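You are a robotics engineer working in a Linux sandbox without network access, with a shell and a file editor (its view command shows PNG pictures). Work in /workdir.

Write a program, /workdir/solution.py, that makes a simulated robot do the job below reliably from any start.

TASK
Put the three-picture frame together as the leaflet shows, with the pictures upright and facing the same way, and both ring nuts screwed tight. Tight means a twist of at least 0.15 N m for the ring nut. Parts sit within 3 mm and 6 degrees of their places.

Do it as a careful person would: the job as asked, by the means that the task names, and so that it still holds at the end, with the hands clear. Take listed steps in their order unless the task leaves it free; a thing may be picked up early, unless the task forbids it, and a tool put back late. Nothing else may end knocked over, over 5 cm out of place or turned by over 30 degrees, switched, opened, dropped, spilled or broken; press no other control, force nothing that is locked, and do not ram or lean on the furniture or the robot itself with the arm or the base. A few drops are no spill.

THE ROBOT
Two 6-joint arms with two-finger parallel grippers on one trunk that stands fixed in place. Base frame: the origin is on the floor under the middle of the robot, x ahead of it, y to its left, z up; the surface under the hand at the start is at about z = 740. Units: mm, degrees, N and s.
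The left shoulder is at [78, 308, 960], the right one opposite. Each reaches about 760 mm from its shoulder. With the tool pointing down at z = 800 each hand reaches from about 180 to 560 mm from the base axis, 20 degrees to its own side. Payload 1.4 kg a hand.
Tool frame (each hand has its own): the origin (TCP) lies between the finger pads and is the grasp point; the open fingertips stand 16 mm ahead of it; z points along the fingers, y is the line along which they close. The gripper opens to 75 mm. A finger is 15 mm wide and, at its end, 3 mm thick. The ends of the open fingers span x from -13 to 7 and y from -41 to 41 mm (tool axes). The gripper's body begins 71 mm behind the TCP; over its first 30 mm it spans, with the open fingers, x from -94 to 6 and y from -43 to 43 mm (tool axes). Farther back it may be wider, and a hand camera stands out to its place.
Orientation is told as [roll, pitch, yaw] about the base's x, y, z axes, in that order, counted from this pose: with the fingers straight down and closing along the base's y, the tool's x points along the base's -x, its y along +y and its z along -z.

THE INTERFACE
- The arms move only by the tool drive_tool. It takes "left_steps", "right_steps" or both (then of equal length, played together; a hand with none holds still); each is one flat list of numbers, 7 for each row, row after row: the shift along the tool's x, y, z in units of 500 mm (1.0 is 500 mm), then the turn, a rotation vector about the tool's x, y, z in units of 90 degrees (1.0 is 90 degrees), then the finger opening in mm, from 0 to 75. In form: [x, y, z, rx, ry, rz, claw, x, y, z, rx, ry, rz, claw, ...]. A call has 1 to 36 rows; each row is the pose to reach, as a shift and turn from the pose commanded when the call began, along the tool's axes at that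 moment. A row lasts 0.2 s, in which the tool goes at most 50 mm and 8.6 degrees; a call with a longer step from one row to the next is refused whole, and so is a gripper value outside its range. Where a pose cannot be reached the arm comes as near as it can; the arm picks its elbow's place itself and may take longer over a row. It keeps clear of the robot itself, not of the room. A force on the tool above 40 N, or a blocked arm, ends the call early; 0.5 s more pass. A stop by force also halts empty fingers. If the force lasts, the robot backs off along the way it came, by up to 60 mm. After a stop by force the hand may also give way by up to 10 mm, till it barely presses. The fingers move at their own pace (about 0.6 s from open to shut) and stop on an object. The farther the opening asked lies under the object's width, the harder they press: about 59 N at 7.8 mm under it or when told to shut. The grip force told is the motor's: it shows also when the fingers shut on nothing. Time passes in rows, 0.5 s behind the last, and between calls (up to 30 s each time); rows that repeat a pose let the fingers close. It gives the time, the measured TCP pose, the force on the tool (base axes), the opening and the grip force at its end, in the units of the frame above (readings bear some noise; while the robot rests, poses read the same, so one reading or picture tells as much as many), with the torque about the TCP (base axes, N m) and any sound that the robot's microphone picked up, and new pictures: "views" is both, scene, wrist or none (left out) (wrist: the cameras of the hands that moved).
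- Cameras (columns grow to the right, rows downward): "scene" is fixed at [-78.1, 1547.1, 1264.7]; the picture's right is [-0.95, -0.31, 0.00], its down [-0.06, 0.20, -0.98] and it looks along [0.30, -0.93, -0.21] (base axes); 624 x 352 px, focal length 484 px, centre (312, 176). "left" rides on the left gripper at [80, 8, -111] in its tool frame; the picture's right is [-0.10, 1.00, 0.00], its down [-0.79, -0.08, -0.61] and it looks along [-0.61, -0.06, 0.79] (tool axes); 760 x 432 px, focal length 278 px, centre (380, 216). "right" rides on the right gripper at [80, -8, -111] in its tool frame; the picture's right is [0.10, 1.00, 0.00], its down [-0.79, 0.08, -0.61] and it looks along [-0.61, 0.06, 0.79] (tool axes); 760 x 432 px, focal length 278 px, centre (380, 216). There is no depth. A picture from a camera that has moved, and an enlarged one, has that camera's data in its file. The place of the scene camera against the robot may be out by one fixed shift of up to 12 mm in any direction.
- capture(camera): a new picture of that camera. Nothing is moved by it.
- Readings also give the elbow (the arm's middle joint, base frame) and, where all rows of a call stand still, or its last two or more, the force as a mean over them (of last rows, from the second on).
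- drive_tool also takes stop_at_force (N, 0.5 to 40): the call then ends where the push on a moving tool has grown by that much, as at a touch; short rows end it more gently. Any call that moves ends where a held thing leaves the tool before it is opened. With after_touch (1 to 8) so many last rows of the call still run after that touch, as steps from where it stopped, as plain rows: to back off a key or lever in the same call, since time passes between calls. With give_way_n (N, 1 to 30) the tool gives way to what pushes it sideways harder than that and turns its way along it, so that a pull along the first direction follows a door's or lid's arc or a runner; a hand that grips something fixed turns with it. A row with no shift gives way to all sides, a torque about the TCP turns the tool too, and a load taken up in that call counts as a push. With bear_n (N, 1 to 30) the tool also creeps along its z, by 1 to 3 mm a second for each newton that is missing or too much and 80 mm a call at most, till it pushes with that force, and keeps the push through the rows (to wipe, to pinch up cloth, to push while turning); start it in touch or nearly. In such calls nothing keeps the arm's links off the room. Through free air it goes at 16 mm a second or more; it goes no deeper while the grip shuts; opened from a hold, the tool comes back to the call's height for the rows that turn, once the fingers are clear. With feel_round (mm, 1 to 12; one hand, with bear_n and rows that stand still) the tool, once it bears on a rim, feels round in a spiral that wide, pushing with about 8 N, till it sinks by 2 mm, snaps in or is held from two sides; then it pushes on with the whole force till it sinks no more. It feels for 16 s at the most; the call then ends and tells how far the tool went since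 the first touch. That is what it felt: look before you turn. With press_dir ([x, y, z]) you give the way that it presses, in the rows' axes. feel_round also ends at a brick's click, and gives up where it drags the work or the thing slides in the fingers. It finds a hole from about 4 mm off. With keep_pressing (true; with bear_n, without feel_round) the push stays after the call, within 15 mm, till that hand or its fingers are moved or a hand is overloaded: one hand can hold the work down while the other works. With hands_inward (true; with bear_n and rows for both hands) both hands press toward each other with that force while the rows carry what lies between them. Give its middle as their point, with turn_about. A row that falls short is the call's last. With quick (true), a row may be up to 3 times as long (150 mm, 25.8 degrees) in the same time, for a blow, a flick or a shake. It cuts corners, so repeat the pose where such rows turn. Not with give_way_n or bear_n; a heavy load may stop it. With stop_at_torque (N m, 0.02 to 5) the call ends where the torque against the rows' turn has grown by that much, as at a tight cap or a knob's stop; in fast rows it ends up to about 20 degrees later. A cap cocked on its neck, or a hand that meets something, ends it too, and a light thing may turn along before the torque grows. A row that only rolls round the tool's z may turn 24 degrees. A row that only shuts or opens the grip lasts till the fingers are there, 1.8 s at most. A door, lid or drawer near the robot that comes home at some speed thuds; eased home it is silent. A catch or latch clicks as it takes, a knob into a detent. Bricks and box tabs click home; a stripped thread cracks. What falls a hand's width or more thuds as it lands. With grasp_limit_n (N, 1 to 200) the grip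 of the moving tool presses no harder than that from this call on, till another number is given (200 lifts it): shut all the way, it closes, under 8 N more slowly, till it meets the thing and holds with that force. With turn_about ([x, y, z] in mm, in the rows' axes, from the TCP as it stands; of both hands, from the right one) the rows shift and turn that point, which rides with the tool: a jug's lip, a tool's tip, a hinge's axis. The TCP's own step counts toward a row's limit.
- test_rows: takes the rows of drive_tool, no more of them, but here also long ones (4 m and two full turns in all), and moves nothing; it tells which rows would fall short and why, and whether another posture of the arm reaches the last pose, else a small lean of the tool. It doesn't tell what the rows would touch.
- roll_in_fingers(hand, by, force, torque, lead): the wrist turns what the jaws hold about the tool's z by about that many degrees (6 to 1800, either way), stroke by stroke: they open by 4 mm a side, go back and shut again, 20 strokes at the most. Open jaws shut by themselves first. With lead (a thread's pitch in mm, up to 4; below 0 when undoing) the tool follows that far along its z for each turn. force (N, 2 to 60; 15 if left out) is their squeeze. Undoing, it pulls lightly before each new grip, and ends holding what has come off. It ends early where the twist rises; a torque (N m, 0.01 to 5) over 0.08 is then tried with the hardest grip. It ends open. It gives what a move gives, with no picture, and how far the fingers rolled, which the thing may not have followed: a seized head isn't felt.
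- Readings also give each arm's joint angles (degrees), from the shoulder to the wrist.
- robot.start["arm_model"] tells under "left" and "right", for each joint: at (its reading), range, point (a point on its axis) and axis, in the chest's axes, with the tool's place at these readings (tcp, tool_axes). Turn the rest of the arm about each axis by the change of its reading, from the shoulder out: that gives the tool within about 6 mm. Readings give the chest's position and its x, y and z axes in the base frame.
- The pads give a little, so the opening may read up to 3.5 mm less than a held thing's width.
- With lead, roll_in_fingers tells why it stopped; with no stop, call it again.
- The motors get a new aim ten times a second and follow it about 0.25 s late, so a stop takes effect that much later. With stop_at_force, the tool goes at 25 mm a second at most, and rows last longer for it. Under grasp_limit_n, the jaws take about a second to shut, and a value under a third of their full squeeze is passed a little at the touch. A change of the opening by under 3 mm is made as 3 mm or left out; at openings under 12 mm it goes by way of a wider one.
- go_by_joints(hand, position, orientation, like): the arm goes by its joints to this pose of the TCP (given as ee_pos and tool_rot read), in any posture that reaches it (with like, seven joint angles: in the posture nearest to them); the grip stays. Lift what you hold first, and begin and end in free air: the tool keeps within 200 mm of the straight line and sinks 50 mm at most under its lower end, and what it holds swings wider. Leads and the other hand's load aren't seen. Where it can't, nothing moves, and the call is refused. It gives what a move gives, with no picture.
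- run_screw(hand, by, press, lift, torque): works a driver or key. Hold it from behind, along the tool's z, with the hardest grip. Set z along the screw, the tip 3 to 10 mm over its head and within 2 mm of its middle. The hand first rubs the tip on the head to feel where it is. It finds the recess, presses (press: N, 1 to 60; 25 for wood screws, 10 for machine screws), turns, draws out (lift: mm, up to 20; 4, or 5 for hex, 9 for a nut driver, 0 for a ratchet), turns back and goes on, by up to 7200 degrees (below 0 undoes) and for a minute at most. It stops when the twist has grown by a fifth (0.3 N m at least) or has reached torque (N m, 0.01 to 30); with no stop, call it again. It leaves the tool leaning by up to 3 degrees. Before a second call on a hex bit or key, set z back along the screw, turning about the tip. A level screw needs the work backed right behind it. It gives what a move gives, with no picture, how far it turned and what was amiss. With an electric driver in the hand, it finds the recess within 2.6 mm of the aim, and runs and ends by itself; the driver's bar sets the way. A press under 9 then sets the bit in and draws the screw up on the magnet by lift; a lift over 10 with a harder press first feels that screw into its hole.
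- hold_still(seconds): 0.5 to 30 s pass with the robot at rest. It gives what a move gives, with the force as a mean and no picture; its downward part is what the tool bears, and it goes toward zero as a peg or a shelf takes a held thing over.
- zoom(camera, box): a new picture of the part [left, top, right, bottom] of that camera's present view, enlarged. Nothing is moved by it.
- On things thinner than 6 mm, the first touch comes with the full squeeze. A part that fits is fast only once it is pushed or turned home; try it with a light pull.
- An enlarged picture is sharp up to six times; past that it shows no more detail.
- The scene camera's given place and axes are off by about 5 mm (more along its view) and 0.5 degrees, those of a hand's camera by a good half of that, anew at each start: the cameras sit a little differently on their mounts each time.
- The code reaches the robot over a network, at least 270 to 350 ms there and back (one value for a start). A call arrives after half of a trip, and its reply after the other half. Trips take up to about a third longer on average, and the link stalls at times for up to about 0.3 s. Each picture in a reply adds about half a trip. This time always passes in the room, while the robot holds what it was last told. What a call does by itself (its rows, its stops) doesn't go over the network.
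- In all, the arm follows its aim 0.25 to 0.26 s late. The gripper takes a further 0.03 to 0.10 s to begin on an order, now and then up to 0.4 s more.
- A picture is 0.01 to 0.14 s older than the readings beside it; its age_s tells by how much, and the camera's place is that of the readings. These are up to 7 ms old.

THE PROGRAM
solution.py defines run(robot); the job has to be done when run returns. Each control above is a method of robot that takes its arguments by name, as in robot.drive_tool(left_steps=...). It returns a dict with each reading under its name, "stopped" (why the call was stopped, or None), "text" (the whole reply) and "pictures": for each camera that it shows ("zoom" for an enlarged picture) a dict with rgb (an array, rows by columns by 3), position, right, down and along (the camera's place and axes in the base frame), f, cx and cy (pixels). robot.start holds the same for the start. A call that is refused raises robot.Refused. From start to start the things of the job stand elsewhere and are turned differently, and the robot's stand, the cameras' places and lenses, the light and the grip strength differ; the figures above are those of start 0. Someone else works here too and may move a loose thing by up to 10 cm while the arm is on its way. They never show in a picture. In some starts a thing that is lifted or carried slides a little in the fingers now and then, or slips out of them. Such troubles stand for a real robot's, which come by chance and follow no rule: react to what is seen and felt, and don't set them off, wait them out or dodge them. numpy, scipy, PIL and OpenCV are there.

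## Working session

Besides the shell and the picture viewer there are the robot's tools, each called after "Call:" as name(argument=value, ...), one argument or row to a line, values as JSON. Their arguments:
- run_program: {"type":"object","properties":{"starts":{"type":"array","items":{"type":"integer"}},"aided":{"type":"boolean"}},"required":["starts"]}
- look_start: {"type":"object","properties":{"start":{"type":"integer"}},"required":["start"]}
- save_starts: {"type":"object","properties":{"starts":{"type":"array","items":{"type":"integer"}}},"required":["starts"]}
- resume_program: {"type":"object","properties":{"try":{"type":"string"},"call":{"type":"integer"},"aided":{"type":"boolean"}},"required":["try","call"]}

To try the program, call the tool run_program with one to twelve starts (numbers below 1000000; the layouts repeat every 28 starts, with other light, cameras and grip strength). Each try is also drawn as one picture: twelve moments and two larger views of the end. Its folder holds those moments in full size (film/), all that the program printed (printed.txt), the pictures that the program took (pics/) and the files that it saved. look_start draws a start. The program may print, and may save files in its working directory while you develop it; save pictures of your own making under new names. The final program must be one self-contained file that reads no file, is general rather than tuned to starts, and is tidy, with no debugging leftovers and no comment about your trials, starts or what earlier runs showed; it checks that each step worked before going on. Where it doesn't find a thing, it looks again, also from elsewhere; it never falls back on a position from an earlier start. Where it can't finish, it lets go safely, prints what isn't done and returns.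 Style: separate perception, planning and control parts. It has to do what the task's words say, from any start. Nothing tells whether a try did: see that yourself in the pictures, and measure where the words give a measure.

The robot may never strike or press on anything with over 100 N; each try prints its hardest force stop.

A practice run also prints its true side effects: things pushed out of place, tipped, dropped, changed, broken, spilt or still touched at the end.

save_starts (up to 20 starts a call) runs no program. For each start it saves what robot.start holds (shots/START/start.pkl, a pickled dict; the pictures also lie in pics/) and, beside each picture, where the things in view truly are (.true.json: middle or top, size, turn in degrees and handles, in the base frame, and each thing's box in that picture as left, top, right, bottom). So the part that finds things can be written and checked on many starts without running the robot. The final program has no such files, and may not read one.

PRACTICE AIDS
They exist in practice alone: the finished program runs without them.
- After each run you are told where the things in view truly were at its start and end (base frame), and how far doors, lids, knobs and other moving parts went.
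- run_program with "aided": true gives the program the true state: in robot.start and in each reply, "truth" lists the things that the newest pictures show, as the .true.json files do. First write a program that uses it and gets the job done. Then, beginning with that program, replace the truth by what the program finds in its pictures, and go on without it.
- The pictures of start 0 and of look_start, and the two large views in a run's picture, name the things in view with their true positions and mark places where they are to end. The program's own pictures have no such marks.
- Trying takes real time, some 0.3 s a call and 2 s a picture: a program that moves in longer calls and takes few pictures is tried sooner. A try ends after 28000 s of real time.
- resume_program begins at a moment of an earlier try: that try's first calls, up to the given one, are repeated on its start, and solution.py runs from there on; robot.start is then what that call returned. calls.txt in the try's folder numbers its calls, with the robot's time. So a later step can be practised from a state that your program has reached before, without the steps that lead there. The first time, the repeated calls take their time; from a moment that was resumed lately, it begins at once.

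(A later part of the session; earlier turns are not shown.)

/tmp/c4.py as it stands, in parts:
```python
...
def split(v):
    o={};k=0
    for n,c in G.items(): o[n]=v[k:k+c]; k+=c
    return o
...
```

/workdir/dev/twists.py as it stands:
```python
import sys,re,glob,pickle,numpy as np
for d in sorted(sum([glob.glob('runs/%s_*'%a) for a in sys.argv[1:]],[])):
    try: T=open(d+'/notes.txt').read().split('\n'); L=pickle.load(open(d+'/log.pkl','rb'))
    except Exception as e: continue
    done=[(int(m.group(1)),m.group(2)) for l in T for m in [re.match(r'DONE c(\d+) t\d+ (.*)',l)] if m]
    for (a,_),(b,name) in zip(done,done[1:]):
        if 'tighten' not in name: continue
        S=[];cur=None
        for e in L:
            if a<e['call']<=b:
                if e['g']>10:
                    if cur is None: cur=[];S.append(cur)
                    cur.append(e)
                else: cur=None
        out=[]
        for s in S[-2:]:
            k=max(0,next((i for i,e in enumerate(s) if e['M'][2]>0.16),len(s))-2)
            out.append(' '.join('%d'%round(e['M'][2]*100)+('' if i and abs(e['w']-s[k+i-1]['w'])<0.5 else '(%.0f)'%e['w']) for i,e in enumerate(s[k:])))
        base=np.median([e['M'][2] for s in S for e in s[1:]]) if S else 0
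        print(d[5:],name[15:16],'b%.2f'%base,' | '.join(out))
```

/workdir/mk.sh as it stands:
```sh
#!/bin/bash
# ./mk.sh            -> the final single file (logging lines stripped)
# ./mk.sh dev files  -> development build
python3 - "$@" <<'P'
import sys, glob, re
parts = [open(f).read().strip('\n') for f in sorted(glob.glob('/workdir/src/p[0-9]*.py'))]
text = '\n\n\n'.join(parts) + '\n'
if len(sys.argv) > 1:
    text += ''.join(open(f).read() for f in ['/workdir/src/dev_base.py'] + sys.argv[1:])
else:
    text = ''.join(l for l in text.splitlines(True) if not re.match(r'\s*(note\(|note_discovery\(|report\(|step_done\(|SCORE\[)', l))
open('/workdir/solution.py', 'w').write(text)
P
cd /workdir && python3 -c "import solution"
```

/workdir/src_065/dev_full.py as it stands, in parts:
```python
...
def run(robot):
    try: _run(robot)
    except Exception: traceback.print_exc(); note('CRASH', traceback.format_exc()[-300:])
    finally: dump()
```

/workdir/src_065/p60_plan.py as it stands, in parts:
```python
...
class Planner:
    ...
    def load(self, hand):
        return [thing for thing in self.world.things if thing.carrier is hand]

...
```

```bash
cd /workdir; W=190 ./nt 067_start238 | grep -n 'TROUBLE\|DONE\|^move\|^take\|corner\|  seen\|PECK' | head -90
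```

```text
34:DONE c51 t96 finding the parts
35:move post 0.27 left lean 30 17.90 [461.93 -24.11 766.96] True
38:take post left miss [-4.85 1.88 0.35 -0.14 -0.40 0.05] width 17.00
46:  PECK c77 [1.40 -1.07 0.93]
47:    corner (np.float64(2.0), np.float64(2.0), np.float64(-1.5722863797203301)) [2.72 4.29 0.47] [5.97 5.41 -0.56] [-9.60 9.20 -0.90]
48:  seen [3.81 -4.79 13.32 5.89 5.41 -0.49]
53:  PECK c91 [-0.37 0.91 0.05]
54:    corner (np.float64(2.0), np.float64(2.0), np.float64(-2.452842592116439)) [5.42 3.93 2.66] [5.93 5.25 -0.29] [-6.10 5.80 -1.70]
55:  seen [5.15 -3.62 14.27 6.04 5.37 -0.34]
62:  PECK c107 [-0.22 -0.40 -2.83]
63:    corner (np.float64(2.0), np.float64(2.0), np.float64(-5.328938392524744)) [0.84 1.06 -1.31] [6.61 5.81 -0.59] [-6.40 7.50 -0.30]
64:    corner (np.float64(2.0), np.float64(2.0), -8, 3) [0.66 1.24 -1.44] [3.70 3.03 -0.73] [4.70 -6.60 2.20]
65:    corner (0, 0, -13, 0) [0.82 0.50 -1.05] [0.44 -0.70 -0.38] [5.10 -4.20 3.40]
66:  seen [1.22 -0.92 9.24 0.45 -0.76 -0.51]
69:  PECK c117 [1.21 -0.53 2.28]
70:    corner (np.float64(2.0), np.float64(2.0), np.float64(-0.2158563348045046)) [4.29 3.55 3.67] [5.99 5.53 -0.51] [-1.50 2.50 -0.80]
71:  seen [4.09 -2.83 15.02 6.09 5.70 -0.54]
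74:  PECK c125 [0.36 -0.24 -1.35]
75:    corner (np.float64(2.0), np.float64(2.0), np.float64(-3.853561309028726)) [5.20 4.40 0.65] [5.78 5.49 -0.40] [-7.80 9.00 -2.20]
76:  seen [5.83 -4.64 12.70 5.78 5.39 -0.52]
77:TROUBLE c129 the post does not go into its socket 
83:  PECK c143 [-1.52 1.49 -1.56]
84:    corner (np.float64(2.0), np.float64(2.0), np.float64(-4.062888681466253)) [1.71 1.25 -0.02] [5.87 6.37 -0.31] [5.00 -5.40 4.40]
85:    corner (np.float64(2.0), np.float64(2.0), -8, 3) [1.06 0.62 -0.69] [3.26 3.32 -0.31] [6.00 -5.50 2.50]
86:    corner (0, 0, -13, 0) [0.50 0.39 -1.13] [0.24 -0.22 -0.39] [3.50 -3.30 4.00]
87:  seen [0.87 -0.79 9.10 0.23 -0.24 -0.36]
93:  PECK c158 [0.74 -0.56 -0.33]
94:    corner (np.float64(2.0), np.float64(2.0), np.float64(-2.8258494598655517)) [5.75 4.82 2.63] [5.43 5.62 -0.44] [-9.10 9.80 -1.30]
95:  seen [5.77 -4.81 14.84 5.44 5.70 -0.51]
100:  PECK c170 [0.13 -0.25 1.05]
101:    corner (np.float64(2.0), np.float64(2.0), np.float64(-1.4462765553479335)) [5.52 4.64 3.32] [5.36 5.53 -0.53] [-1.60 1.20 0.10]
102:  seen [5.15 -4.19 14.79 5.44 5.61 -0.62]
107:  PECK c182 [-0.36 0.56 -1.79]
108:    corner (np.float64(2.0), np.float64(2.0), np.float64(-4.287652341939403)) [1.37 0.84 -0.64] [6.27 6.50 -0.65] [-6.50 6.40 -1.20]
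109:    corner (np.float64(2.0), np.float64(2.0), -8, 3) [0.51 -0.23 -7.94] [3.48 3.42 -0.06] [4.70 -5.10 -0.20]
110:    corner (0, 0, -13, 0) [0.18 -0.43 -9.58] [0.38 -0.13 -0.12] [2.80 -1.80 0.30]
111:  seen [0.28 -0.14 0.29 0.36 -0.13 -0.12]
113:DONE c190 t286 post 1
114:move post 0.56 left lean 10 17.90 [357.52 87.03 739.95] False
116:take post left miss [-0.09 0.07 0.20 -0.02 0.10 0.21] width 17.30
118:move post 0.11 right lean 35 17.90 [461.69 -105.01 767.02] True
120:take post right miss [0.63 0.59 -0.53 -0.04 0.00 0.18] width 17.10
126:  PECK c228 [-0.52 -0.94 -1.34]
127:    corner (np.float64(2.0), np.float64(2.0), np.float64(-3.844498829496783)) [-0.13 -0.25 -4.69] [6.33 -6.56 -0.01] [-2.90 -2.50 -0.30]
128:    corner (np.float64(2.0), np.float64(2.0), -8, 3) [0.15 -0.98 -8.34] [3.62 -3.20 -0.03] [2.50 2.90 -0.20]
129:    corner (0, 0, -13, 0) [0.37 -0.49 -9.55] [0.55 0.06 0.10] [2.40 3.70 3.10]
130:  seen [-0.70 0.14 0.29 0.69 0.21 0.09]
132:DONE c236 t370 post 2
133:move post 0.19 left lean 20 17.90 [460.84 57.31 766.84] True
135:take post left miss [0.82 0.41 0.50 0.08 -0.01 0.23] width 17.30
143:  PECK c262 [-2.07 1.14 -2.01]
144:    corner (np.float64(2.0), np.float64(2.0), np.float64(-4.5115224726815395)) [0.64 0.06 -3.38] [6.10 6.38 -0.49] [-6.60 4.50 -1.30]
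145:    corner (np.float64(2.0), np.float64(2.0), -8, 3) [0.33 -0.06 -8.83] [3.80 3.65 -0.53] [5.00 -4.60 0.70]
146:    corner (0, 0, -13, 0) [0.59 0.48 -9.73] [0.13 -0.09 -0.42] [3.80 -3.20 1.90]
147:  seen [0.60 -0.33 0.11 0.09 0.02 -0.39]
149:DONE c270 t429 post 3
150:move post 0.31 left lean 10 20.00 [461.05 138.99 766.76] True
152:take post left miss [-0.44 -0.87 -0.31 0.08 -0.28 0.26] width 19.00
158:  PECK c292 [-3.09 1.36 -1.36]
159:    corner (np.float64(2.0), np.float64(2.0), np.float64(-3.859187829218025)) [0.58 0.75 -1.00] [-6.32 -6.51 -0.06] [-9.40 5.40 -0.90]
160:    corner (np.float64(2.0), np.float64(2.0), -8, 3) [0.17 0.74 -6.66] [-3.31 -3.48 0.01] [4.90 -2.80 -0.50]
161:    corner (0, 0, -13, 0) [0.05 0.15 -9.95] [-0.19 -0.38 -0.19] [4.50 -2.70 2.20]
162:  seen [-0.32 0.21 0.84 -0.44 -0.38 -0.21]
164:DONE c300 t483 post 4
165:move picture 1.41 right lean 30 70.00 [460.97 17.64 830.91] True
167:take picture right miss [1.32 0.15 -0.04 -0.31 0.21 0.07] width 69.00
184:  PECK c340 [-0.80 -0.77 -4.21] [-0.71 -0.78 -5.02]
189:DONE c350 t569 picture 1
190:move picture 1.13 right lean 50 70.00 [460.88 99.57 830.82] True
192:take picture right miss [1.00 0.79 1.30 -0.04 0.35 -0.11] width 69.00
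202:  PECK c379 [0.79 0.03 -1.75] [0.43 0.03 -2.41]
218:  PECK c411 [0.04 -0.39 1.63] [-0.04 -0.39 1.14]
227:  PECK c428 [0.44 0.45 -0.37] [0.21 0.43 -2.15]
239:  PECK c454 [-0.06 -0.66 -4.20] [-0.20 -0.68 -5.83]
244:DONE c462 t734 picture 2
245:move picture 0.01 right lean 25 70.00 [460.01 -63.36 830.99] True
247:take picture right miss [0.22 -0.74 0.83 -0.16 0.26 -0.23] width 69.00
255:  PECK c487 [-1.09 -0.96 -4.31] [-1.20 -0.98 -5.96]
260:DONE c495 t788 picture 3
261:move head rail 0.58 right lean 35 34.00 [460.09 17.81 846.90] True
263:take head rail right miss [-1.54 1.15 -0.18 -0.35 -0.47 0.03] width 33.40
275:  PECK c541 [-1.35 -0.71 -10.15] [-0.92 -0.64 -3.83]
281:DONE c565 t902 the head rail
283:move ring nut 0.98 left lean 105 16.00 [355.15 17.83 751.29] False
285:take ring nut left miss [1.04 0.45 0.46 0.14 -0.40 -0.02] width 15.70
287:move ring nut 0.26 left lean 73 24.00 [460.55 -123.05 867.96] True
289:take ring nut left miss [-0.83 0.05 0.05 0.16 -0.43 -0.10] width 22.90
297:TROUBLE c606 the left arm was stopped: stopped in row 9 (left hand): the held thing left the tool; the commanded pose is now the measured one 
363:move ring nut 1.86 right lean 115 17.88 [356.01 87.31 751.62] False
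365:take ring nut right miss [-0.86 -0.30 -0.21 -0.28 -0.15 0.05] width 15.20
```

```bash
cd /workdir && W=190 ./nt 067_start240 | grep -n 'TROUBLE\|DONE\|^move\|^take\|hook\|dragged\|HINT' | tail -32; python3 dev/twists.py 067
```

```text
109:take picture right miss [1.00 0.30 0.73 -0.11 0.01 0.21] width 69.00
128:DONE c260 t465 picture 1
129:move picture 0.01 right lean 25 70.00 [466.81 -49.20 831.01] True
131:take picture right miss [3.36 1.86 1.07 -0.72 0.25 0.35] width 69.00
144:DONE c295 t522 picture 2
145:move picture 0.01 right lean 25 70.00 [467.43 -211.50 830.98] True
147:take picture right miss [1.25 0.23 0.63 -0.20 -0.16 -0.44] width 69.00
161:DONE c331 t582 picture 3
162:move head rail 0.14 right lean 20 34.00 [467.79 -130.32 846.93] True
164:take head rail right miss [0.92 0.45 0.12 -0.04 0.25 -0.23] width 33.40
179:DONE c403 t722 the head rail
181:move ring nut 1.09 left lean 75 16.00 [458.39 200.21 756.21] False
183:take ring nut left miss [-0.46 -1.13 -0.14 -0.01 -0.34 0.20] width 15.40
185:move ring nut 0.36 left lean 73 24.00 [467.97 -271.55 867.95] True
187:take ring nut left miss [-0.89 -0.91 -0.17 -0.06 -0.34 0.20] width 23.20
201:DONE c465 t832 putting on the right ring nut
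226:DONE c544 t1084 running down the right ring nut
228:move ring nut 1.47 left lean 140 17.88 [363.85 -200.40 751.28] False
231:take ring nut left miss [-1.09 1.37 -0.84 -0.54 -0.25 0.26] width 14.40
233:move ring nut 0.32 right lean 73 24.00 [469.17 10.61 867.94] True
236:take ring nut right miss [-0.45 0.14 -6.01 -0.02 0.92 -0.01]
237:TROUBLE c573 the fingers do not get around the ring nut 
255:move ring nut 0.99 right lean 90 16.00 [364.99 -129.81 751.35] False
257:take ring nut right miss [-0.43 -0.06 -0.23 -0.26 0.36 -0.47] width 14.40
259:move ring nut 0.27 right lean 73 24.00 [470.08 11.33 868.01] True
261:take ring nut right miss [-0.57 -1.03 -0.09 0.13 -0.22 0.09] width 22.80
263:TROUBLE c625 the right arm was stopped: stopped in row 10 (right hand): the held thing left the tool; the commanded pose is now the measured one 
281:move ring nut 0.29 left lean 73 24.00 [469.52 11.11 868.04] True
283:take ring nut left miss [-0.36 -1.97 0.18 0.50 0.54 0.12] width 23.20
293:DONE c678 t1368 putting on the left ring nut
379:DONE c828 t1744 tightening the left ring nut
441:DONE c906 t1870 tightening the right ring nut
067_start235 l b0.08 9(15) 5 | 10(16) 11 21 20 37 42 45
067_start235 r b0.11 11(15) 12 18 14 14 15 18 10 16 17 19 21 16 | 6(16) 22 27 29 35 35 39 46
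067_start236 l b0.09 8(15) 13 | 10(15) 12 23 27 38
067_start236 r b0.10 16(15) 13 19 18 23 15 20 19 24 24 | -2(15) 28 30 37 43 45
067_start237 l b0.07 10(15) 13 | -1(15) 12 19 15 29 41 39 46
067_start237 r b0.12 15(15) 15 | 1(15) 16 19 21 20 8 22 30 29 27 37 36 48
067_start238 l b0.07 9(15) 4 | 9(15) 7 21 35 42 36(15) 27
067_start238 r b0.10 7(15) 8 | 13(15) 16 19 20 20 28 29 36 36 42
067_start239 l b0.08 7(15) 10 | 8(15) 12 17 45
067_start239 r b0.10 10(15) 9 | 12(15) 14 22 17 23 27 29 35 36 41 50
067_start240 l b0.09 -4(15) 17 21 15 24 33 | 5(15) 39 51
067_start240 r b0.11 13(15) 13 | 14(15) 16 21 14 20 19 24 20 23 25 30 33 36
067_start241 l b0.08 10(15) 8 | 12(15) 13 20 22 33 46
067_start241 r b0.10 12(15) 15 17 | 0(15) 14 21 17 15 19 29 24 25 29 32 39 42 47
067_start242 l b0.09 9(15) 13 19 17 | -2(15) 12(15) 28 27 40 47
067_start242 r b0.14 11(15) 14 17 14 11 | 14(15) 15 20 18 19 18 19 23 25 28 27 37 41 36 43 33
067_start243 l b0.08 8(15) 11 | 10(15) 9 37 47
067_start243 r b0.09 13(15) 15 18 15 | -5(15) 16 25 26 30 32 46
067_start252 l b0.08 7(15) 13 17 22 | -4(15) 26 32 33 44 52
067_start252 r b0.12 16(15) 8 17 16 18 16 18 25 23 27 23 33 29 | 1(15) 31 31 50
```

```bash
cd /workdir && rm -rf src_067 && cp -r src src_067 && ./mk.sh && python3 dev/unused.py; awk 'length>120' solution.py; grep -n 'note(\|note_\|truth\|LOG\|CALLS\|SCORE\|traceback\|pickle\|open(\|report\|step_done' solution.py; python3 -m pyflakes solution.py 2>&1 | head; python3 -c "import solution; print('import ok')"; wc -l solution.py; md5sum solution.py; sed -n 1,40p solution.py; tail -12 solution.py; grep -n '#' solution.py | grep -v '# ===='
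```

```text
undefined []
python3.13: No module named pyflakes
import ok
2578 solution.py
3d084fa02d2590044c97ccab7f7029da  solution.py
"""Assembles the three-picture frame with two soft arms, guided by the hand cameras.

Units are mm and degrees. A pose is a 4 x 4 matrix, in the base frame unless its name says otherwise; most of the
geometry also takes stacks of poses. A nudge is a six-vector: a shift and a rotation vector along a pose's own axes.
"""
import itertools
from collections import namedtuple
from contextlib import suppress
from dataclasses import dataclass, replace
from functools import cached_property, lru_cache, partial

import cv2
import numpy as np
from scipy.linalg import block_diag
from scipy.spatial.transform import Rotation

# ======================================================================================================================
# Geometry
# ======================================================================================================================

EX, EY, EZ = np.eye(3)


def pose(p=(0, 0, 0), R=np.eye(3)):
    p, R = np.asarray(p, float), np.asarray(R, float)
    T = np.zeros(np.broadcast_shapes(p.shape[:-1], R.shape[:-2]) + (4, 4))
    T[..., :3, :3], T[..., :3, 3], T[..., 3, 3] = R, p, 1
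    return T


def shift(x=0.0, y=0.0, z=0.0):
    return pose(np.stack(np.broadcast_arrays(x, y, z), -1))


def turn(axis, degrees):
    """A pure rotation about the axis 0, 1 or 2."""
    c, s = np.cos(np.radians(degrees)), np.sin(np.radians(degrees))
    i, j = (axis + 1) % 3, (axis + 2) % 3
    T = pose(np.zeros(np.shape(degrees) + (3,)))
    T[..., i, i], T[..., i, j], T[..., j, i], T[..., j, j] = c, -s, s, c
            raise Trouble("the ring nut does not run down its rod")
        swing(yaw, middle)
        arm.glide(tools(middle) @ shift(z=-45), pace=10, learn=0)


def run(robot):
    job = Assembly(robot)
    steps = job.steps()
    while steps and job.attempt(steps[0][1]):
        steps.pop(0)
    job.leave()
    print("Not done: " + "; ".join(name for name, _ in steps) + "." if steps else "The frame is put together.")
18:# Geometry
116:# The robot's build
236:# Perception: fitting the outlines of known shapes to pictures
239:# The way in which the colour changes on leaving a thing across its edge. ANY has no fixed way; NONE is not used.
505:# The things of the job. Seen from the robot, x runs through the finished frame, y along it and z up.
673:# Perception: spotting things anywhere on the table by their colours
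680:    colour: str             # shows at the points `inner`
682:    against: str            # does not show at the points `outer`
684:    rests: list             # the poses that the thing may have
685:    least: float            # the score that a place needs
686:    support: float = 0.65   # the share of the outline that then has to be found there
687:    pieces: int = 15        # and the number of its pieces that have to show
688:    view: float = 0.85      # the share of the points that has to be in view
689:    step: float = 3         # places are tried on a grid of this size, at these yaws, from `nearest` mm ahead on
693:    give: float = 2.5       # how far the level, the tilt and the yaw may be off
696:    base: Kind = None       # the rail that the thing lies on, if it is not on the table
730:# For parts that have fallen: a post on its side with its top away from the robot, and a nut on the head rail.
735:# For a nut that leans on something, with its ring or with its barrel.
811:# Perception: one Kalman filter over the errors of both arms and the poses of all things
1042:# Planning: clearance, routes and viewpoints
1050:# The tool's pose on a thing, the thing's width there, the opening to come with, and how awkward the grip is.
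1051:# Only a `final` grip can bring the thing to its goal. The fingers go `sink` mm lower than told, may touch the
1052:# kinds `brush`, and press with no more than `squeeze` N.
1057:# By the number of the link: boxes that enclose an arm, and balls that stand for its forearm and its wrist's motors.
1391:# Control: the link to the robot, and arms that make up for their own friction
1557:# Control: skills
1562:# Where one try after another is aimed, in units of the tolerance, in case the pictures mislead a little.
1644:        least = 0.68 if thing.kind is HEAD else 0.5     # half of a rail's outline fits any long edge
1833:# Control: taking stock of the table
1839:    # For the left hand, and mirrored for the right one: the TCP's place, its forward lean and its yaw.
2035:# The job
2042:# The joints' friction makes up as much as 0.15 N m of the twist that is read.
2044:# The hand that puts a part in, the part's kind, its place on the foot rail, the things that are seen with it, and the
2045:# points that frame the pictures of it.
2077:            except Exception as trouble:    # whatever went wrong, the hands must not be left in the work
2471:            # If the thread has caught the nut after all, a short lift shows it; a long one would take the frame along.
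2556:                # The fingers would slip off the ring's edges, so they go past them to the barrel.
2560:                if offset(tools(start), hand.pose)[2] < -3:     # too high to get a good hold of the barrel
```

Call:
run_program(
  starts=[20,21,22,23,24,25,26,27,253,254],
)

```text
start 20: the program ran to its end; ended at 1797 s after 936 calls; force stops 0; side effects: none; picture: runs/068_start20/film.png
truly, at the start (base frame, mm): grooved post middle [308.0, 411.0, 788.0], turned -81.0 degrees; grooved post middle [322.0, 322.0, 788.0], turned -81.0 degrees; grooved post middle [377.0, 422.0, 788.0], turned -81.0 degrees; grooved post middle [391.0, 333.0, 788.0], turned -81.0 degrees; small flower picture middle [380.0, -342.0, 780.0], turned -93.0 degrees; small elephant picture middle [280.0, -337.0, 780.0], turned -93.0 degrees; small fish picture middle [480.0, -347.0, 780.0], turned -93.0 degrees; head rail middle [385.0, -244.0, 753.0], turned -3.0 degrees; ring nut middle [530.0, 278.0, 746.0], turned 88.0 degrees; ring nut middle [544.0, 328.0, 751.0], turned 140.0 degrees; small picture tray middle [382.0, -306.0, 749.0], turned -93.0 degrees; frame post tray middle [414.0, 377.0, 748.0], turned -81.0 degrees; foot rail middle [415.0, 20.0, 815.0], turned -90.0 degrees; frame holder middle [415.0, 20.0, 753.0], turned -90.0 degrees
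truly, at the end (base frame, mm): grooved post middle [415.0, 141.0, 810.0], turned 89.0 degrees; grooved post middle [415.0, 60.0, 810.0], turned -90.0 degrees; grooved post middle [415.0, -102.0, 810.0], turned 90.0 degrees; grooved post middle [415.0, -21.0, 810.0], turned -90.0 degrees; small flower picture middle [415.0, 100.0, 812.0], turned -90.0 degrees; small elephant picture middle [415.0, 20.0, 812.0], turned -90.0 degrees; small fish picture middle [415.0, -61.0, 812.0], turned -90.0 degrees; head rail middle [415.0, 20.0, 856.0], turned 90.0 degrees; ring nut middle [415.0, -121.0, 882.0], turned -81.0 degrees; ring nut middle [415.0, 161.0, 882.0], turned -148.0 degrees; frame post tray middle [414.0, 379.0, 748.0], turned -80.0 degrees; small picture tray middle [382.0, -306.0, 749.0], turned -93.0 degrees
Trouble: the left arm was stopped: stopped in row 11 (left hand): the held thing left the tool; the commanded pose is now the measured one.
The frame is put together.

start 21: the program ran to its end; ended at 1721 s after 867 calls; force stops 0; side effects: none; picture: runs/068_start21/film.png
truly, at the start (base frame, mm): grooved post middle [281.0, 339.0, 788.0], turned -80.0 degrees; grooved post middle [297.0, 251.0, 788.0], turned -80.0 degrees; grooved post middle [350.0, 352.0, 788.0], turned -80.0 degrees; grooved post middle [366.0, 263.0, 788.0], turned -80.0 degrees; small flower picture middle [411.0, -392.0, 780.0], turned -91.0 degrees; small elephant picture middle [311.0, -391.0, 780.0], turned -91.0 degrees; small fish picture middle [511.0, -393.0, 780.0], turned -91.0 degrees; head rail middle [411.0, -294.0, 753.0], turned -1.0 degrees; ring nut middle [548.0, 275.0, 752.0], turned 8.0 degrees; ring nut middle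 [490.0, 306.0, 751.0], turned 168.0 degrees; foot rail middle [415.0, -30.0, 815.0], turned -90.0 degrees; frame holder middle [415.0, -30.0, 753.0], turned -90.0 degrees; frame post tray middle [388.0, 308.0, 748.0], turned -80.0 degrees; small picture tray middle [411.0, -356.0, 749.0], turned -91.0 degrees
truly, at the end (base frame, mm): grooved post middle [415.0, 92.0, 810.0], turned -89.0 degrees; grooved post middle [415.0, -151.0, 810.0], turned -90.0 degrees; grooved post middle [415.0, 11.0, 810.0], turned -91.0 degrees; grooved post middle [415.0, -70.0, 810.0], turned 90.0 degrees; small flower picture middle [416.0, 52.0, 812.0], turned -90.0 degrees; small elephant picture middle [415.0, -29.0, 812.0], turned -90.0 degrees; small fish picture middle [415.0, -110.0, 812.0], turned -90.0 degrees; head rail middle [415.0, -30.0, 856.0], turned 90.0 degrees; ring nut middle [415.0, 112.0, 882.0], turned -53.0 degrees; ring nut middle [415.0, -170.0, 882.0], turned -86.0 degrees; small picture tray middle [411.0, -356.0, 749.0], turned -91.0 degrees; frame post tray middle [389.0, 308.0, 748.0], turned -80.0 degrees
Trouble: the fingers do not get around the ring nut.
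The frame is put together.

start 22: the program ran to its end; ended at 1716 s after 881 calls; force stops 0; side effects: none; picture: runs/068_start22/film.png
truly, at the start (base frame, mm): grooved post middle [340.0, 322.0, 788.0], turned -95.0 degrees; grooved post middle [332.0, 233.0, 788.0], turned -95.0 degrees; grooved post middle [410.0, 317.0, 788.0], turned -95.0 degrees; grooved post middle [402.0, 227.0, 788.0], turned -95.0 degrees; small flower picture middle [434.0, -438.0, 780.0], turned -93.0 degrees; small elephant picture middle [334.0, -433.0, 780.0], turned -93.0 degrees; small fish picture middle [534.0, -444.0, 780.0], turned -93.0 degrees; head rail middle [439.0, -341.0, 753.0], turned -3.0 degrees; ring nut middle [549.0, 94.0, 746.0], turned -108.0 degrees; ring nut middle [522.0, 241.0, 751.0], turned -23.0 degrees; foot rail middle [465.0, -80.0, 815.0], turned -90.0 degrees; frame post tray middle [435.0, 264.0, 748.0], turned -95.0 degrees; frame holder middle [465.0, -80.0, 753.0], turned -90.0 degrees; small picture tray middle [436.0, -403.0, 749.0], turned -93.0 degrees
truly, at the end (base frame, mm): grooved post middle [465.0, 42.0, 810.0], turned -90.0 degrees; grooved post middle [465.0, -120.0, 810.0], turned 90.0 degrees; grooved post middle [465.0, -39.0, 810.0], turned 90.0 degrees; grooved post middle [465.0, -201.0, 810.0], turned 90.0 degrees; small flower picture middle [466.0, 1.0, 812.0], turned -90.0 degrees; small elephant picture middle [466.0, -80.0, 812.0], turned -90.0 degrees; small fish picture middle [465.0, -161.0, 812.0], turned -90.0 degrees; head rail middle [465.0, -80.0, 856.0], turned 90.0 degrees; ring nut middle [465.0, 61.0, 882.0], turned 29.0 degrees; ring nut middle [464.0, -221.0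, 882.0], turned -31.0 degrees; small picture tray middle [436.0, -403.0, 749.0], turned -93.0 degrees; frame post tray middle [435.0, 264.0, 748.0], turned -95.0 degrees
The frame is put together.

start 23: the program ran to its end; ended at 1815 s after 933 calls; force stops 0; side effects: none; picture: runs/068_start23/film.png
truly, at the start (base frame, mm): grooved post middle [375.0, 359.0, 788.0], turned -91.0 degrees; grooved post middle [374.0, 269.0, 788.0], turned -91.0 degrees; grooved post middle [445.0, 358.0, 788.0], turned -91.0 degrees; grooved post middle [444.0, 268.0, 788.0], turned -91.0 degrees; small flower picture middle [438.0, -403.0, 780.0], turned -85.0 degrees; small elephant picture middle [338.0, -412.0, 780.0], turned -85.0 degrees; small fish picture middle [538.0, -395.0, 780.0], turned -85.0 degrees; head rail middle [430.0, -306.0, 753.0], turned 5.0 degrees; ring nut middle [530.0, 239.0, 751.0], turned -123.0 degrees; ring nut middle [576.0, 155.0, 746.0], turned -94.0 degrees; foot rail middle [465.0, -30.0, 815.0], turned -90.0 degrees; frame holder middle [465.0, -30.0, 753.0], turned -90.0 degrees; frame post tray middle [474.0, 307.0, 748.0], turned -91.0 degrees; small picture tray middle [435.0, -367.0, 749.0], turned -85.0 degrees
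truly, at the end (base frame, mm): grooved post middle [465.0, 10.0, 810.0], turned -90.0 degrees; grooved post middle [465.0, 92.0, 810.0], turned 90.0 degrees; grooved post middle [465.0, -71.0, 810.0], turned 90.0 degrees; grooved post middle [465.0, -152.0, 810.0], turned -91.0 degrees; small flower picture middle [465.0, 51.0, 812.0], turned -90.0 degrees; small elephant picture middle [465.0, -30.0, 812.0], turned -90.0 degrees; small fish picture middle [465.0, -111.0, 812.0], turned -90.0 degrees; head rail middle [465.0, -30.0, 856.0], turned 90.0 degrees; ring nut middle [465.0, -171.0, 882.0], turned 77.0 degrees; ring nut middle [466.0, 111.0, 882.0], turned 20.0 degrees; small picture tray middle [435.0, -367.0, 749.0], turned -85.0 degrees; frame post tray middle [474.0, 307.0, 748.0], turned -91.0 degrees
Trouble: the left arm was stopped: stopped in row 14 (left hand): the held thing left the tool; the commanded pose is now the measured one.
Trouble: the left arm was stopped: stopped in row 23 (left hand): the held thing left the tool; the commanded pose is now the measured one.
The frame is put together.

start 24: the program ran to its end; ended at 1616 s after 825 calls; force stops 0; side effects: none; picture: runs/068_start24/film.png
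truly, at the start (base frame, mm): grooved post middle [367.0, 408.0, 788.0], turned -84.0 degrees; grooved post middle [376.0, 318.0, 788.0], turned -84.0 degrees; grooved post middle [437.0, 415.0, 788.0], turned -84.0 degrees; grooved post middle [446.0, 325.0, 788.0], turned -84.0 degrees; small flower picture middle [450.0, -354.0, 780.0], turned -94.0 degrees; small elephant picture middle [351.0, -347.0, 780.0], turned -94.0 degrees; small fish picture middle [550.0, -361.0, 780.0], turned -94.0 degrees; head rail middle [457.0, -256.0, 753.0], turned -4.0 degrees; ring nut middle [546.0, 285.0, 752.0], turned -70.0 degrees; frame post tray middle [472.0, 368.0, 748.0], turned -84.0 degrees; foot rail middle [465.0, 20.0, 815.0], turned -90.0 degrees; frame holder middle [465.0, 20.0, 753.0], turned -90.0 degrees; small picture tray middle [453.0, -318.0, 749.0], turned -94.0 degrees
truly, at the end (base frame, mm): grooved post middle [466.0, 141.0, 810.0], turned 90.0 degrees; grooved post middle [465.0, 60.0, 810.0], turned -90.0 degrees; grooved post middle [465.0, -101.0, 810.0], turned 89.0 degrees; grooved post middle [465.0, -20.0, 810.0], turned -90.0 degrees; small flower picture middle [465.0, 101.0, 812.0], turned -90.0 degrees; small elephant picture middle [465.0, 20.0, 812.0], turned -90.0 degrees; small fish picture middle [465.0, -61.0, 812.0], turned -90.0 degrees; head rail middle [465.0, 20.0, 856.0], turned 90.0 degrees; ring nut middle [466.0, 161.0, 882.0], turned 24.0 degrees; ring nut middle [465.0, -121.0, 882.0], turned -70.0 degrees; small picture tray middle [453.0, -318.0, 749.0], turned -94.0 degrees; frame post tray middle [472.0, 368.0, 748.0], turned -84.0 degrees
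The frame is put together.

start 25: the program ran to its end; ended at 1784 s after 898 calls; force stops 0; side effects: none; picture: runs/068_start25/film.png
truly, at the start (base frame, mm): grooved post middle [400.0, 340.0, 788.0], turned -90.0 degrees; grooved post middle [400.0, 250.0, 788.0], turned -90.0 degrees; grooved post middle [470.0, 340.0, 788.0], turned -90.0 degrees; grooved post middle [470.0, 250.0, 788.0], turned -90.0 degrees; small flower picture middle [493.0, -397.0, 780.0], turned -93.0 degrees; small elephant picture middle [393.0, -392.0, 780.0], turned -93.0 degrees; small fish picture middle [593.0, -402.0, 780.0], turned -93.0 degrees; head rail middle [498.0, -299.0, 753.0], turned -3.0 degrees; ring nut middle [675.0, 292.0, 748.0], turned -173.0 degrees; ring nut middle [561.0, 285.0, 751.0], turned 14.0 degrees; small picture tray middle [495.0, -361.0, 749.0], turned -93.0 degrees; frame post tray middle [500.0, 290.0, 748.0], turned -90.0 degrees
truly, at the end (base frame, mm): grooved post middle [515.0, 91.0, 810.0], turned -90.0 degrees; grooved post middle [515.0, -151.0, 810.0], turned 90.0 degrees; grooved post middle [516.0, 10.0, 810.0], turned -90.0 degrees; grooved post middle [515.0, -70.0, 810.0], turned -90.0 degrees; small flower picture middle [515.0, 51.0, 812.0], turned -90.0 degrees; small elephant picture middle [515.0, -30.0, 812.0], turned -90.0 degrees; small fish picture middle [515.0, -111.0, 812.0], turned -90.0 degrees; head rail middle [515.0, -30.0, 856.0], turned 90.0 degrees; ring nut middle [516.0, 111.0, 882.0], turned 85.0 degrees; ring nut middle [514.0, -171.0, 882.0], turned -30.0 degrees; small picture tray middle [495.0, -361.0, 749.0], turned -93.0 degrees; frame post tray middle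 [500.0, 290.0, 748.0], turned -90.0 degrees
The frame is put together.

start 26: the program ran to its end; ended at 1696 s after 871 calls; force stops 0; side effects: none; picture: runs/068_start26/film.png
truly, at the start (base frame, mm): grooved post middle [372.0, 471.0, 788.0], turned -86.0 degrees; grooved post middle [378.0, 381.0, 788.0], turned -86.0 degrees; grooved post middle [442.0, 475.0, 788.0], turned -86.0 degrees; grooved post middle [448.0, 386.0, 788.0], turned -86.0 degrees; small flower picture middle [480.0, -300.0, 780.0], turned -91.0 degrees; small elephant picture middle [380.0, -298.0, 780.0], turned -91.0 degrees; small fish picture middle [580.0, -302.0, 780.0], turned -91.0 degrees; head rail middle [481.0, -202.0, 753.0], turned -1.0 degrees; ring nut middle [665.0, 226.0, 746.0], turned 68.0 degrees; ring nut middle [701.0, 290.0, 746.0], turned -31.0 degrees; foot rail middle [515.0, 70.0, 815.0], turned -90.0 degrees; frame holder middle [515.0, 70.0, 753.0], turned -90.0 degrees; frame post tray middle [476.0, 427.0, 748.0], turned -86.0 degrees; small picture tray middle [480.0, -264.0, 749.0], turned -91.0 degrees
truly, at the end (base frame, mm): grooved post middle [515.0, 111.0, 810.0], turned -90.0 degrees; grooved post middle [515.0, 191.0, 810.0], turned -89.0 degrees; grooved post middle [515.0, 30.0, 810.0], turned -90.0 degrees; grooved post middle [515.0, -52.0, 810.0], turned -90.0 degrees; small flower picture middle [515.0, 151.0, 812.0], turned -90.0 degrees; small elephant picture middle [515.0, 70.0, 812.0], turned -90.0 degrees; small fish picture middle [515.0, -11.0, 812.0], turned -90.0 degrees; head rail middle [515.0, 70.0, 856.0], turned 90.0 degrees; ring nut middle [515.0, -71.0, 882.0], turned 102.0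 degrees; ring nut middle [515.0, 211.0, 882.0], turned 56.0 degrees; frame post tray middle [475.0, 427.0, 748.0], turned -86.0 degrees; small picture tray middle [480.0, -264.0, 749.0], turned -91.0 degrees
The frame is put together.

start 27: the program ran to its end; ended at 1703 s after 885 calls; force stops 0; side effects: none; picture: runs/068_start27/film.png
truly, at the start (base frame, mm): grooved post middle [320.0, 470.0, 788.0], turned -87.0 degrees; grooved post middle [325.0, 380.0, 788.0], turned -87.0 degrees; grooved post middle [390.0, 474.0, 788.0], turned -87.0 degrees; grooved post middle [395.0, 384.0, 788.0], turned -87.0 degrees; small flower picture middle [427.0, -300.0, 780.0], turned -95.0 degrees; small elephant picture middle [327.0, -291.0, 780.0], turned -95.0 degrees; small fish picture middle [526.0, -310.0, 780.0], turned -95.0 degrees; head rail middle [436.0, -203.0, 753.0], turned -5.0 degrees; ring nut middle [530.0, 401.0, 751.0], turned -130.0 degrees; ring nut middle [626.0, 285.0, 746.0], turned 9.0 degrees; foot rail middle [465.0, 70.0, 815.0], turned -90.0 degrees; frame holder middle [465.0, 70.0, 753.0], turned -90.0 degrees; frame post tray middle [423.0, 425.0, 748.0], turned -87.0 degrees; small picture tray middle [430.0, -265.0, 749.0], turned -95.0 degrees
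truly, at the end (base frame, mm): grooved post middle [465.0, 111.0, 810.0], turned -90.0 degrees; grooved post middle [465.0, 192.0, 810.0], turned 90.0 degrees; grooved post middle [465.0, 30.0, 810.0], turned -91.0 degrees; grooved post middle [465.0, -51.0, 810.0], turned 90.0 degrees; small flower picture middle [465.0, 151.0, 812.0], turned -90.0 degrees; small elephant picture middle [465.0, 70.0, 812.0], turned -90.0 degrees; small fish picture middle [465.0, -10.0, 812.0], turned -90.0 degrees; head rail middle [465.0, 70.0, 856.0], turned 90.0 degrees; ring nut middle [465.0, -70.0, 882.0], turned 108.0 degrees; ring nut middle [465.0, 212.0, 882.0], turned 49.0 degrees; frame post tray middle [423.0, 425.0, 748.0], turned -87.0 degrees; small picture tray middle [430.0, -265.0, 749.0], turned -95.0 degrees
The frame is put together.

start 253: the program ran to its end; ended at 1870 s after 980 calls; force stops 0; side effects: none; picture: runs/068_start253/film.png
truly, at the start (base frame, mm): grooved post middle [360.0, 314.0, 788.0], turned -94.0 degrees; grooved post middle [355.0, 224.0, 788.0], turned -94.0 degrees; grooved post middle [430.0, 310.0, 788.0], turned -94.0 degrees; grooved post middle [424.0, 220.0, 788.0], turned -94.0 degrees; small flower picture middle [445.0, -454.0, 780.0], turned -85.0 degrees; small elephant picture middle [346.0, -462.0, 780.0], turned -85.0 degrees; small fish picture middle [545.0, -445.0, 780.0], turned -85.0 degrees; head rail middle [437.0, -356.0, 753.0], turned 5.0 degrees; ring nut middle [551.0, 104.0, 746.0], turned 113.0 degrees; ring nut middle [606.0, 214.0, 753.0], turned 155.0 degrees; foot rail middle [465.0, -80.0, 815.0], turned -90.0 degrees; frame holder middle [465.0, -80.0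, 753.0], turned -90.0 degrees; small picture tray middle [442.0, -418.0, 749.0], turned -85.0 degrees; frame post tray middle [457.0, 258.0, 748.0], turned -94.0 degrees
truly, at the end (base frame, mm): grooved post middle [466.0, 42.0, 810.0], turned -90.0 degrees; grooved post middle [465.0, -120.0, 810.0], turned 90.0 degrees; grooved post middle [465.0, -39.0, 810.0], turned -90.0 degrees; grooved post middle [465.0, -201.0, 810.0], turned 90.0 degrees; small flower picture middle [466.0, 1.0, 812.0], turned -91.0 degrees; small elephant picture middle [465.0, -80.0, 812.0], turned -90.0 degrees; small fish picture middle [465.0, -160.0, 812.0], turned -90.0 degrees; head rail middle [465.0, -80.0, 856.0], turned 90.0 degrees; ring nut middle [465.0, -221.0, 882.0], turned -17.0 degrees; ring nut middle [466.0, 61.0, 882.0], turned 19.0 degrees; small picture tray middle [442.0, -418.0, 749.0], turned -85.0 degrees; frame post tray middle [457.0, 258.0, 748.0], turned -94.0 degrees
The frame is put together.

start 254: the program ran to its end; ended at 1728 s after 917 calls; force stops 0; side effects: none; picture: runs/068_start254/film.png
truly, at the start (base frame, mm): grooved post middle [302.0, 237.0, 788.0], turned -92.0 degrees; grooved post middle [298.0, 147.0, 788.0], turned -92.0 degrees; grooved post middle [372.0, 234.0, 788.0], turned -92.0 degrees; grooved post middle [368.0, 144.0, 788.0], turned -92.0 degrees; small flower picture middle [406.0, -494.0, 780.0], turned -84.0 degrees; small elephant picture middle [306.0, -504.0, 780.0], turned -84.0 degrees; small fish picture middle [505.0, -484.0, 780.0], turned -84.0 degrees; head rail middle [396.0, -397.0, 753.0], turned 6.0 degrees; ring nut middle [492.0, 162.0, 751.0], turned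 -165.0 degrees; ring nut middle [527.0, 235.0, 751.0], turned 62.0 degrees; foot rail middle [415.0, -130.0, 815.0], turned -90.0 degrees; frame holder middle [415.0, -130.0, 753.0], turned -90.0 degrees; small picture tray middle [402.0, -459.0, 749.0], turned -84.0 degrees; frame post tray middle [400.0, 183.0, 748.0], turned -92.0 degrees
truly, at the end (base frame, mm): grooved post middle [415.0, -8.0, 810.0], turned -90.0 degrees; grooved post middle [415.0, -170.0, 810.0], turned -90.0 degrees; grooved post middle [415.0, -89.0, 810.0], turned 90.0 degrees; grooved post middle [415.0, -252.0, 810.0], turned 90.0 degrees; small flower picture middle [415.0, -49.0, 812.0], turned -90.0 degrees; small elephant picture middle [414.0, -130.0, 812.0], turned -90.0 degrees; small fish picture middle [415.0, -211.0, 812.0], turned -90.0 degrees; head rail middle [415.0, -130.0, 856.0], turned 90.0 degrees; ring nut middle [415.0, -271.0, 882.0], turned -71.0 degrees; ring nut middle [415.0, 11.0, 882.0], turned -55.0 degrees; small picture tray middle [402.0, -459.0, 749.0], turned -84.0 degrees; frame post tray middle [400.0, 183.0, 748.0], turned -92.0 degrees; foot rail middle [415.0, -130.0, 815.0], turned -90.0 degrees; frame holder middle [415.0, -130.0, 753.0], turned -90.0 degrees
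The frame is put together.
```

```bash
cd /workdir; ls runs/068_start20 runs/068_start20/film; ls runs/068_start20/pics | wc -l; tail -22 runs/068_start20/calls.txt | cut -c1-260
```

```text
runs/068_start20:
calls.txt
film
film.png
pics
printed.txt
solution.py

runs/068_start20/film:
00_0s.png
01_56s.png
02_104s.png
03_175s.png
04_278s.png
05_436s.png
06_601s.png
07_836s.png
08_1047s.png
09_1288s.png
10_1505s.png
11_1797s.png
634
915 1758.7 s drive_tool
916 1760.0 s drive_tool
917 1761.2 s drive_tool
918 1762.4 s drive_tool
919 1763.7 s drive_tool
920 1764.9 s drive_tool
921 1766.5 s drive_tool
922 1766.8 s zoom
923 1775.1 s drive_tool
924 1776.6 s drive_tool
925 1778.4 s drive_tool
926 1779.7 s drive_tool
927 1780.9 s drive_tool
928 1782.1 s drive_tool
929 1783.3 s drive_tool
930 1784.6 s drive_tool
931 1785.8 s drive_tool
932 1787.5 s drive_tool
933 1787.8 s zoom
934 1790.7 s drive_tool
935 1792.6 s drive_tool
936 1796.4 s drive_tool
```

View /workdir/runs/068_start23/film.png

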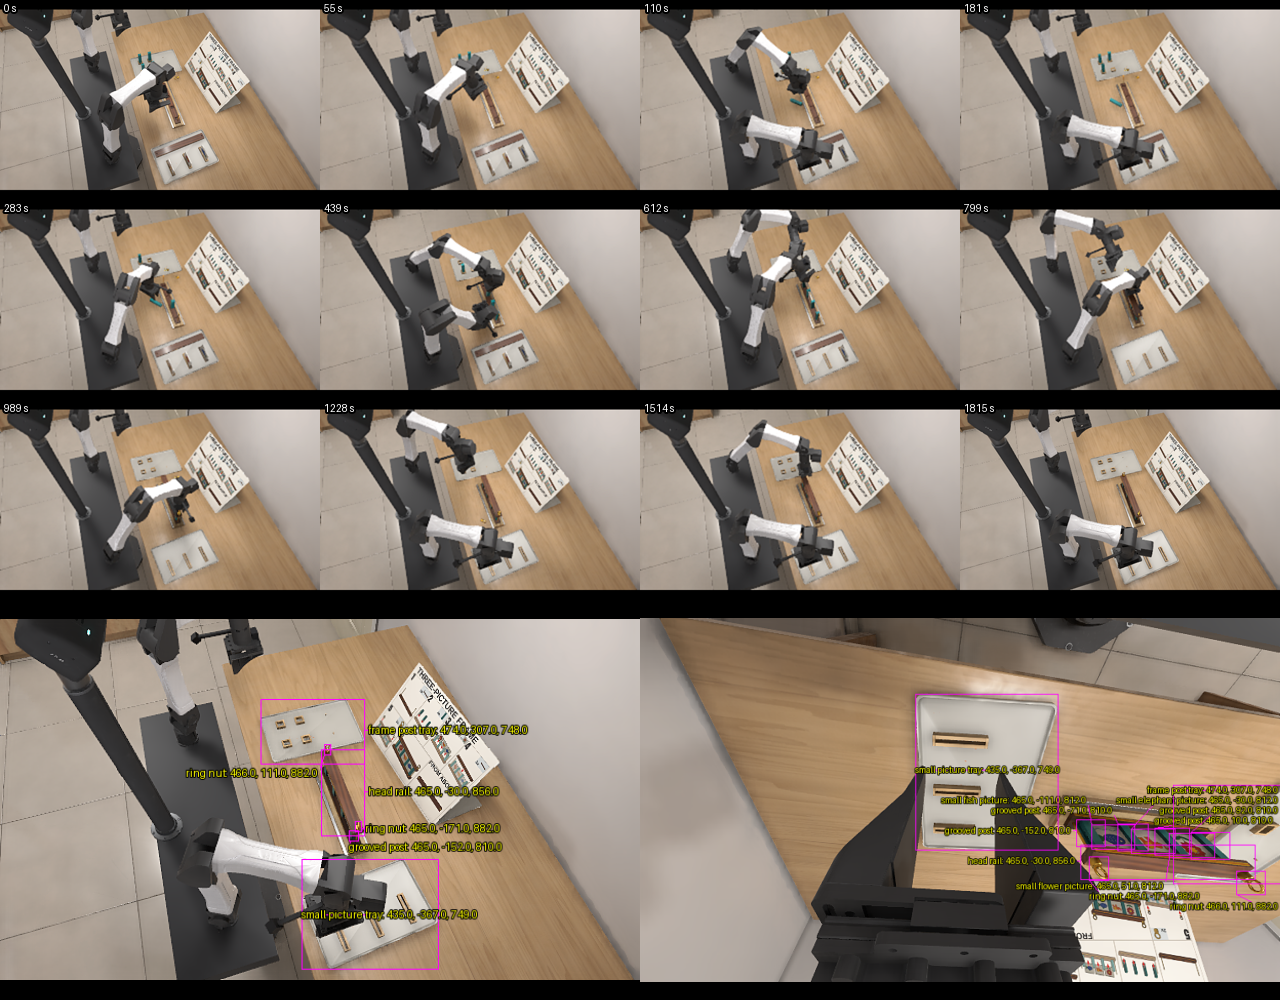

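```bash
cd /workdir && ls runs/068_start20/pics | tail -4; cat runs/068_start20/pics/$(ls runs/068_start20/pics | grep json | tail -1); echo; cat > dev/fronts.py <<'E'
import sys, glob, json, cv2, numpy as np
def fronts(run, X, Y):
    best = None
    files = sorted(glob.glob(run + '/pics/*.json'))
    for f in files[int(.45 * len(files)):]:
        j = json.load(open(f)); p = np.array(j['position']); R = np.array([j['right'], j['down'], j['along']])
        pts = np.array([(X, Y + y, z) for y in (-120, 120) for z in (780, 850)]); c = (pts - p) @ R.T
        u = j['f'] * c[:, :2] / c[:, 2:] + (j['cx'], j['cy'])
        if (c[:, 2] < 20).any() or (u < 0).any() or (u > (760, 432)).any() or p[0] > X - 40: continue
        score = cv2.contourArea(np.float32(u[[0, 1, 3, 2]]))
        if best is None or score > best[0]: best = score, f, j, p, R
    _, f, j, p, R = best
    ys, zs = np.meshgrid(np.arange(200, -200, -.6), np.arange(915, 735, -.6))
    c = (np.dstack([0 * ys + X, Y + ys, zs]) - p) @ R.T
    u = np.float32(j['f'] * c[..., :2] / c[..., 2:] + (j['cx'], j['cy']))
    img = cv2.remap(cv2.imread(glob.glob(f[:-5] + '.[pj][np]g')[0]), u[..., 0], u[..., 1], cv2.INTER_CUBIC)
    cv2.putText(img, run.split('/')[-1] + ' ' + f.split('/')[-1][:-5], (4, 18), 0, .6, (255, 0, 255), 2)
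    return img
a = sys.argv[1:]
out = [fronts('runs/' + r, *map(float, (x, y))) for r, x, y in (s.split(',') for s in a)]
if len(out) % 2: out.append(0 * out[0])
cv2.imwrite('view/fronts.png', np.vstack([np.hstack(out[k:k + 2]) for k in range(0, len(out), 2)]))
E
python3 dev/fronts.py 068_start20,415,20 068_start21,415,-30 068_start22,465,-80 068_start23,465,-30 068_start24,465,20 068_start25,515,-30 068_start26,515,70 068_start27,465,70 068_start253,465,-80 068_start254,415,-130
```

```text
986_zoom.json
986_zoom.png
997_zoom.json
997_zoom.png
{"position": [367.4, -210.7, 983.1], "right": [-0.9052, 0.4246, -0.0205], "down": [0.2693, 0.61, 0.7452], "along": [0.3289, 0.669, -0.6665], "f": 603.5, "cx": 385.1, "cy": 247.6, "age_s": 0.045}
```

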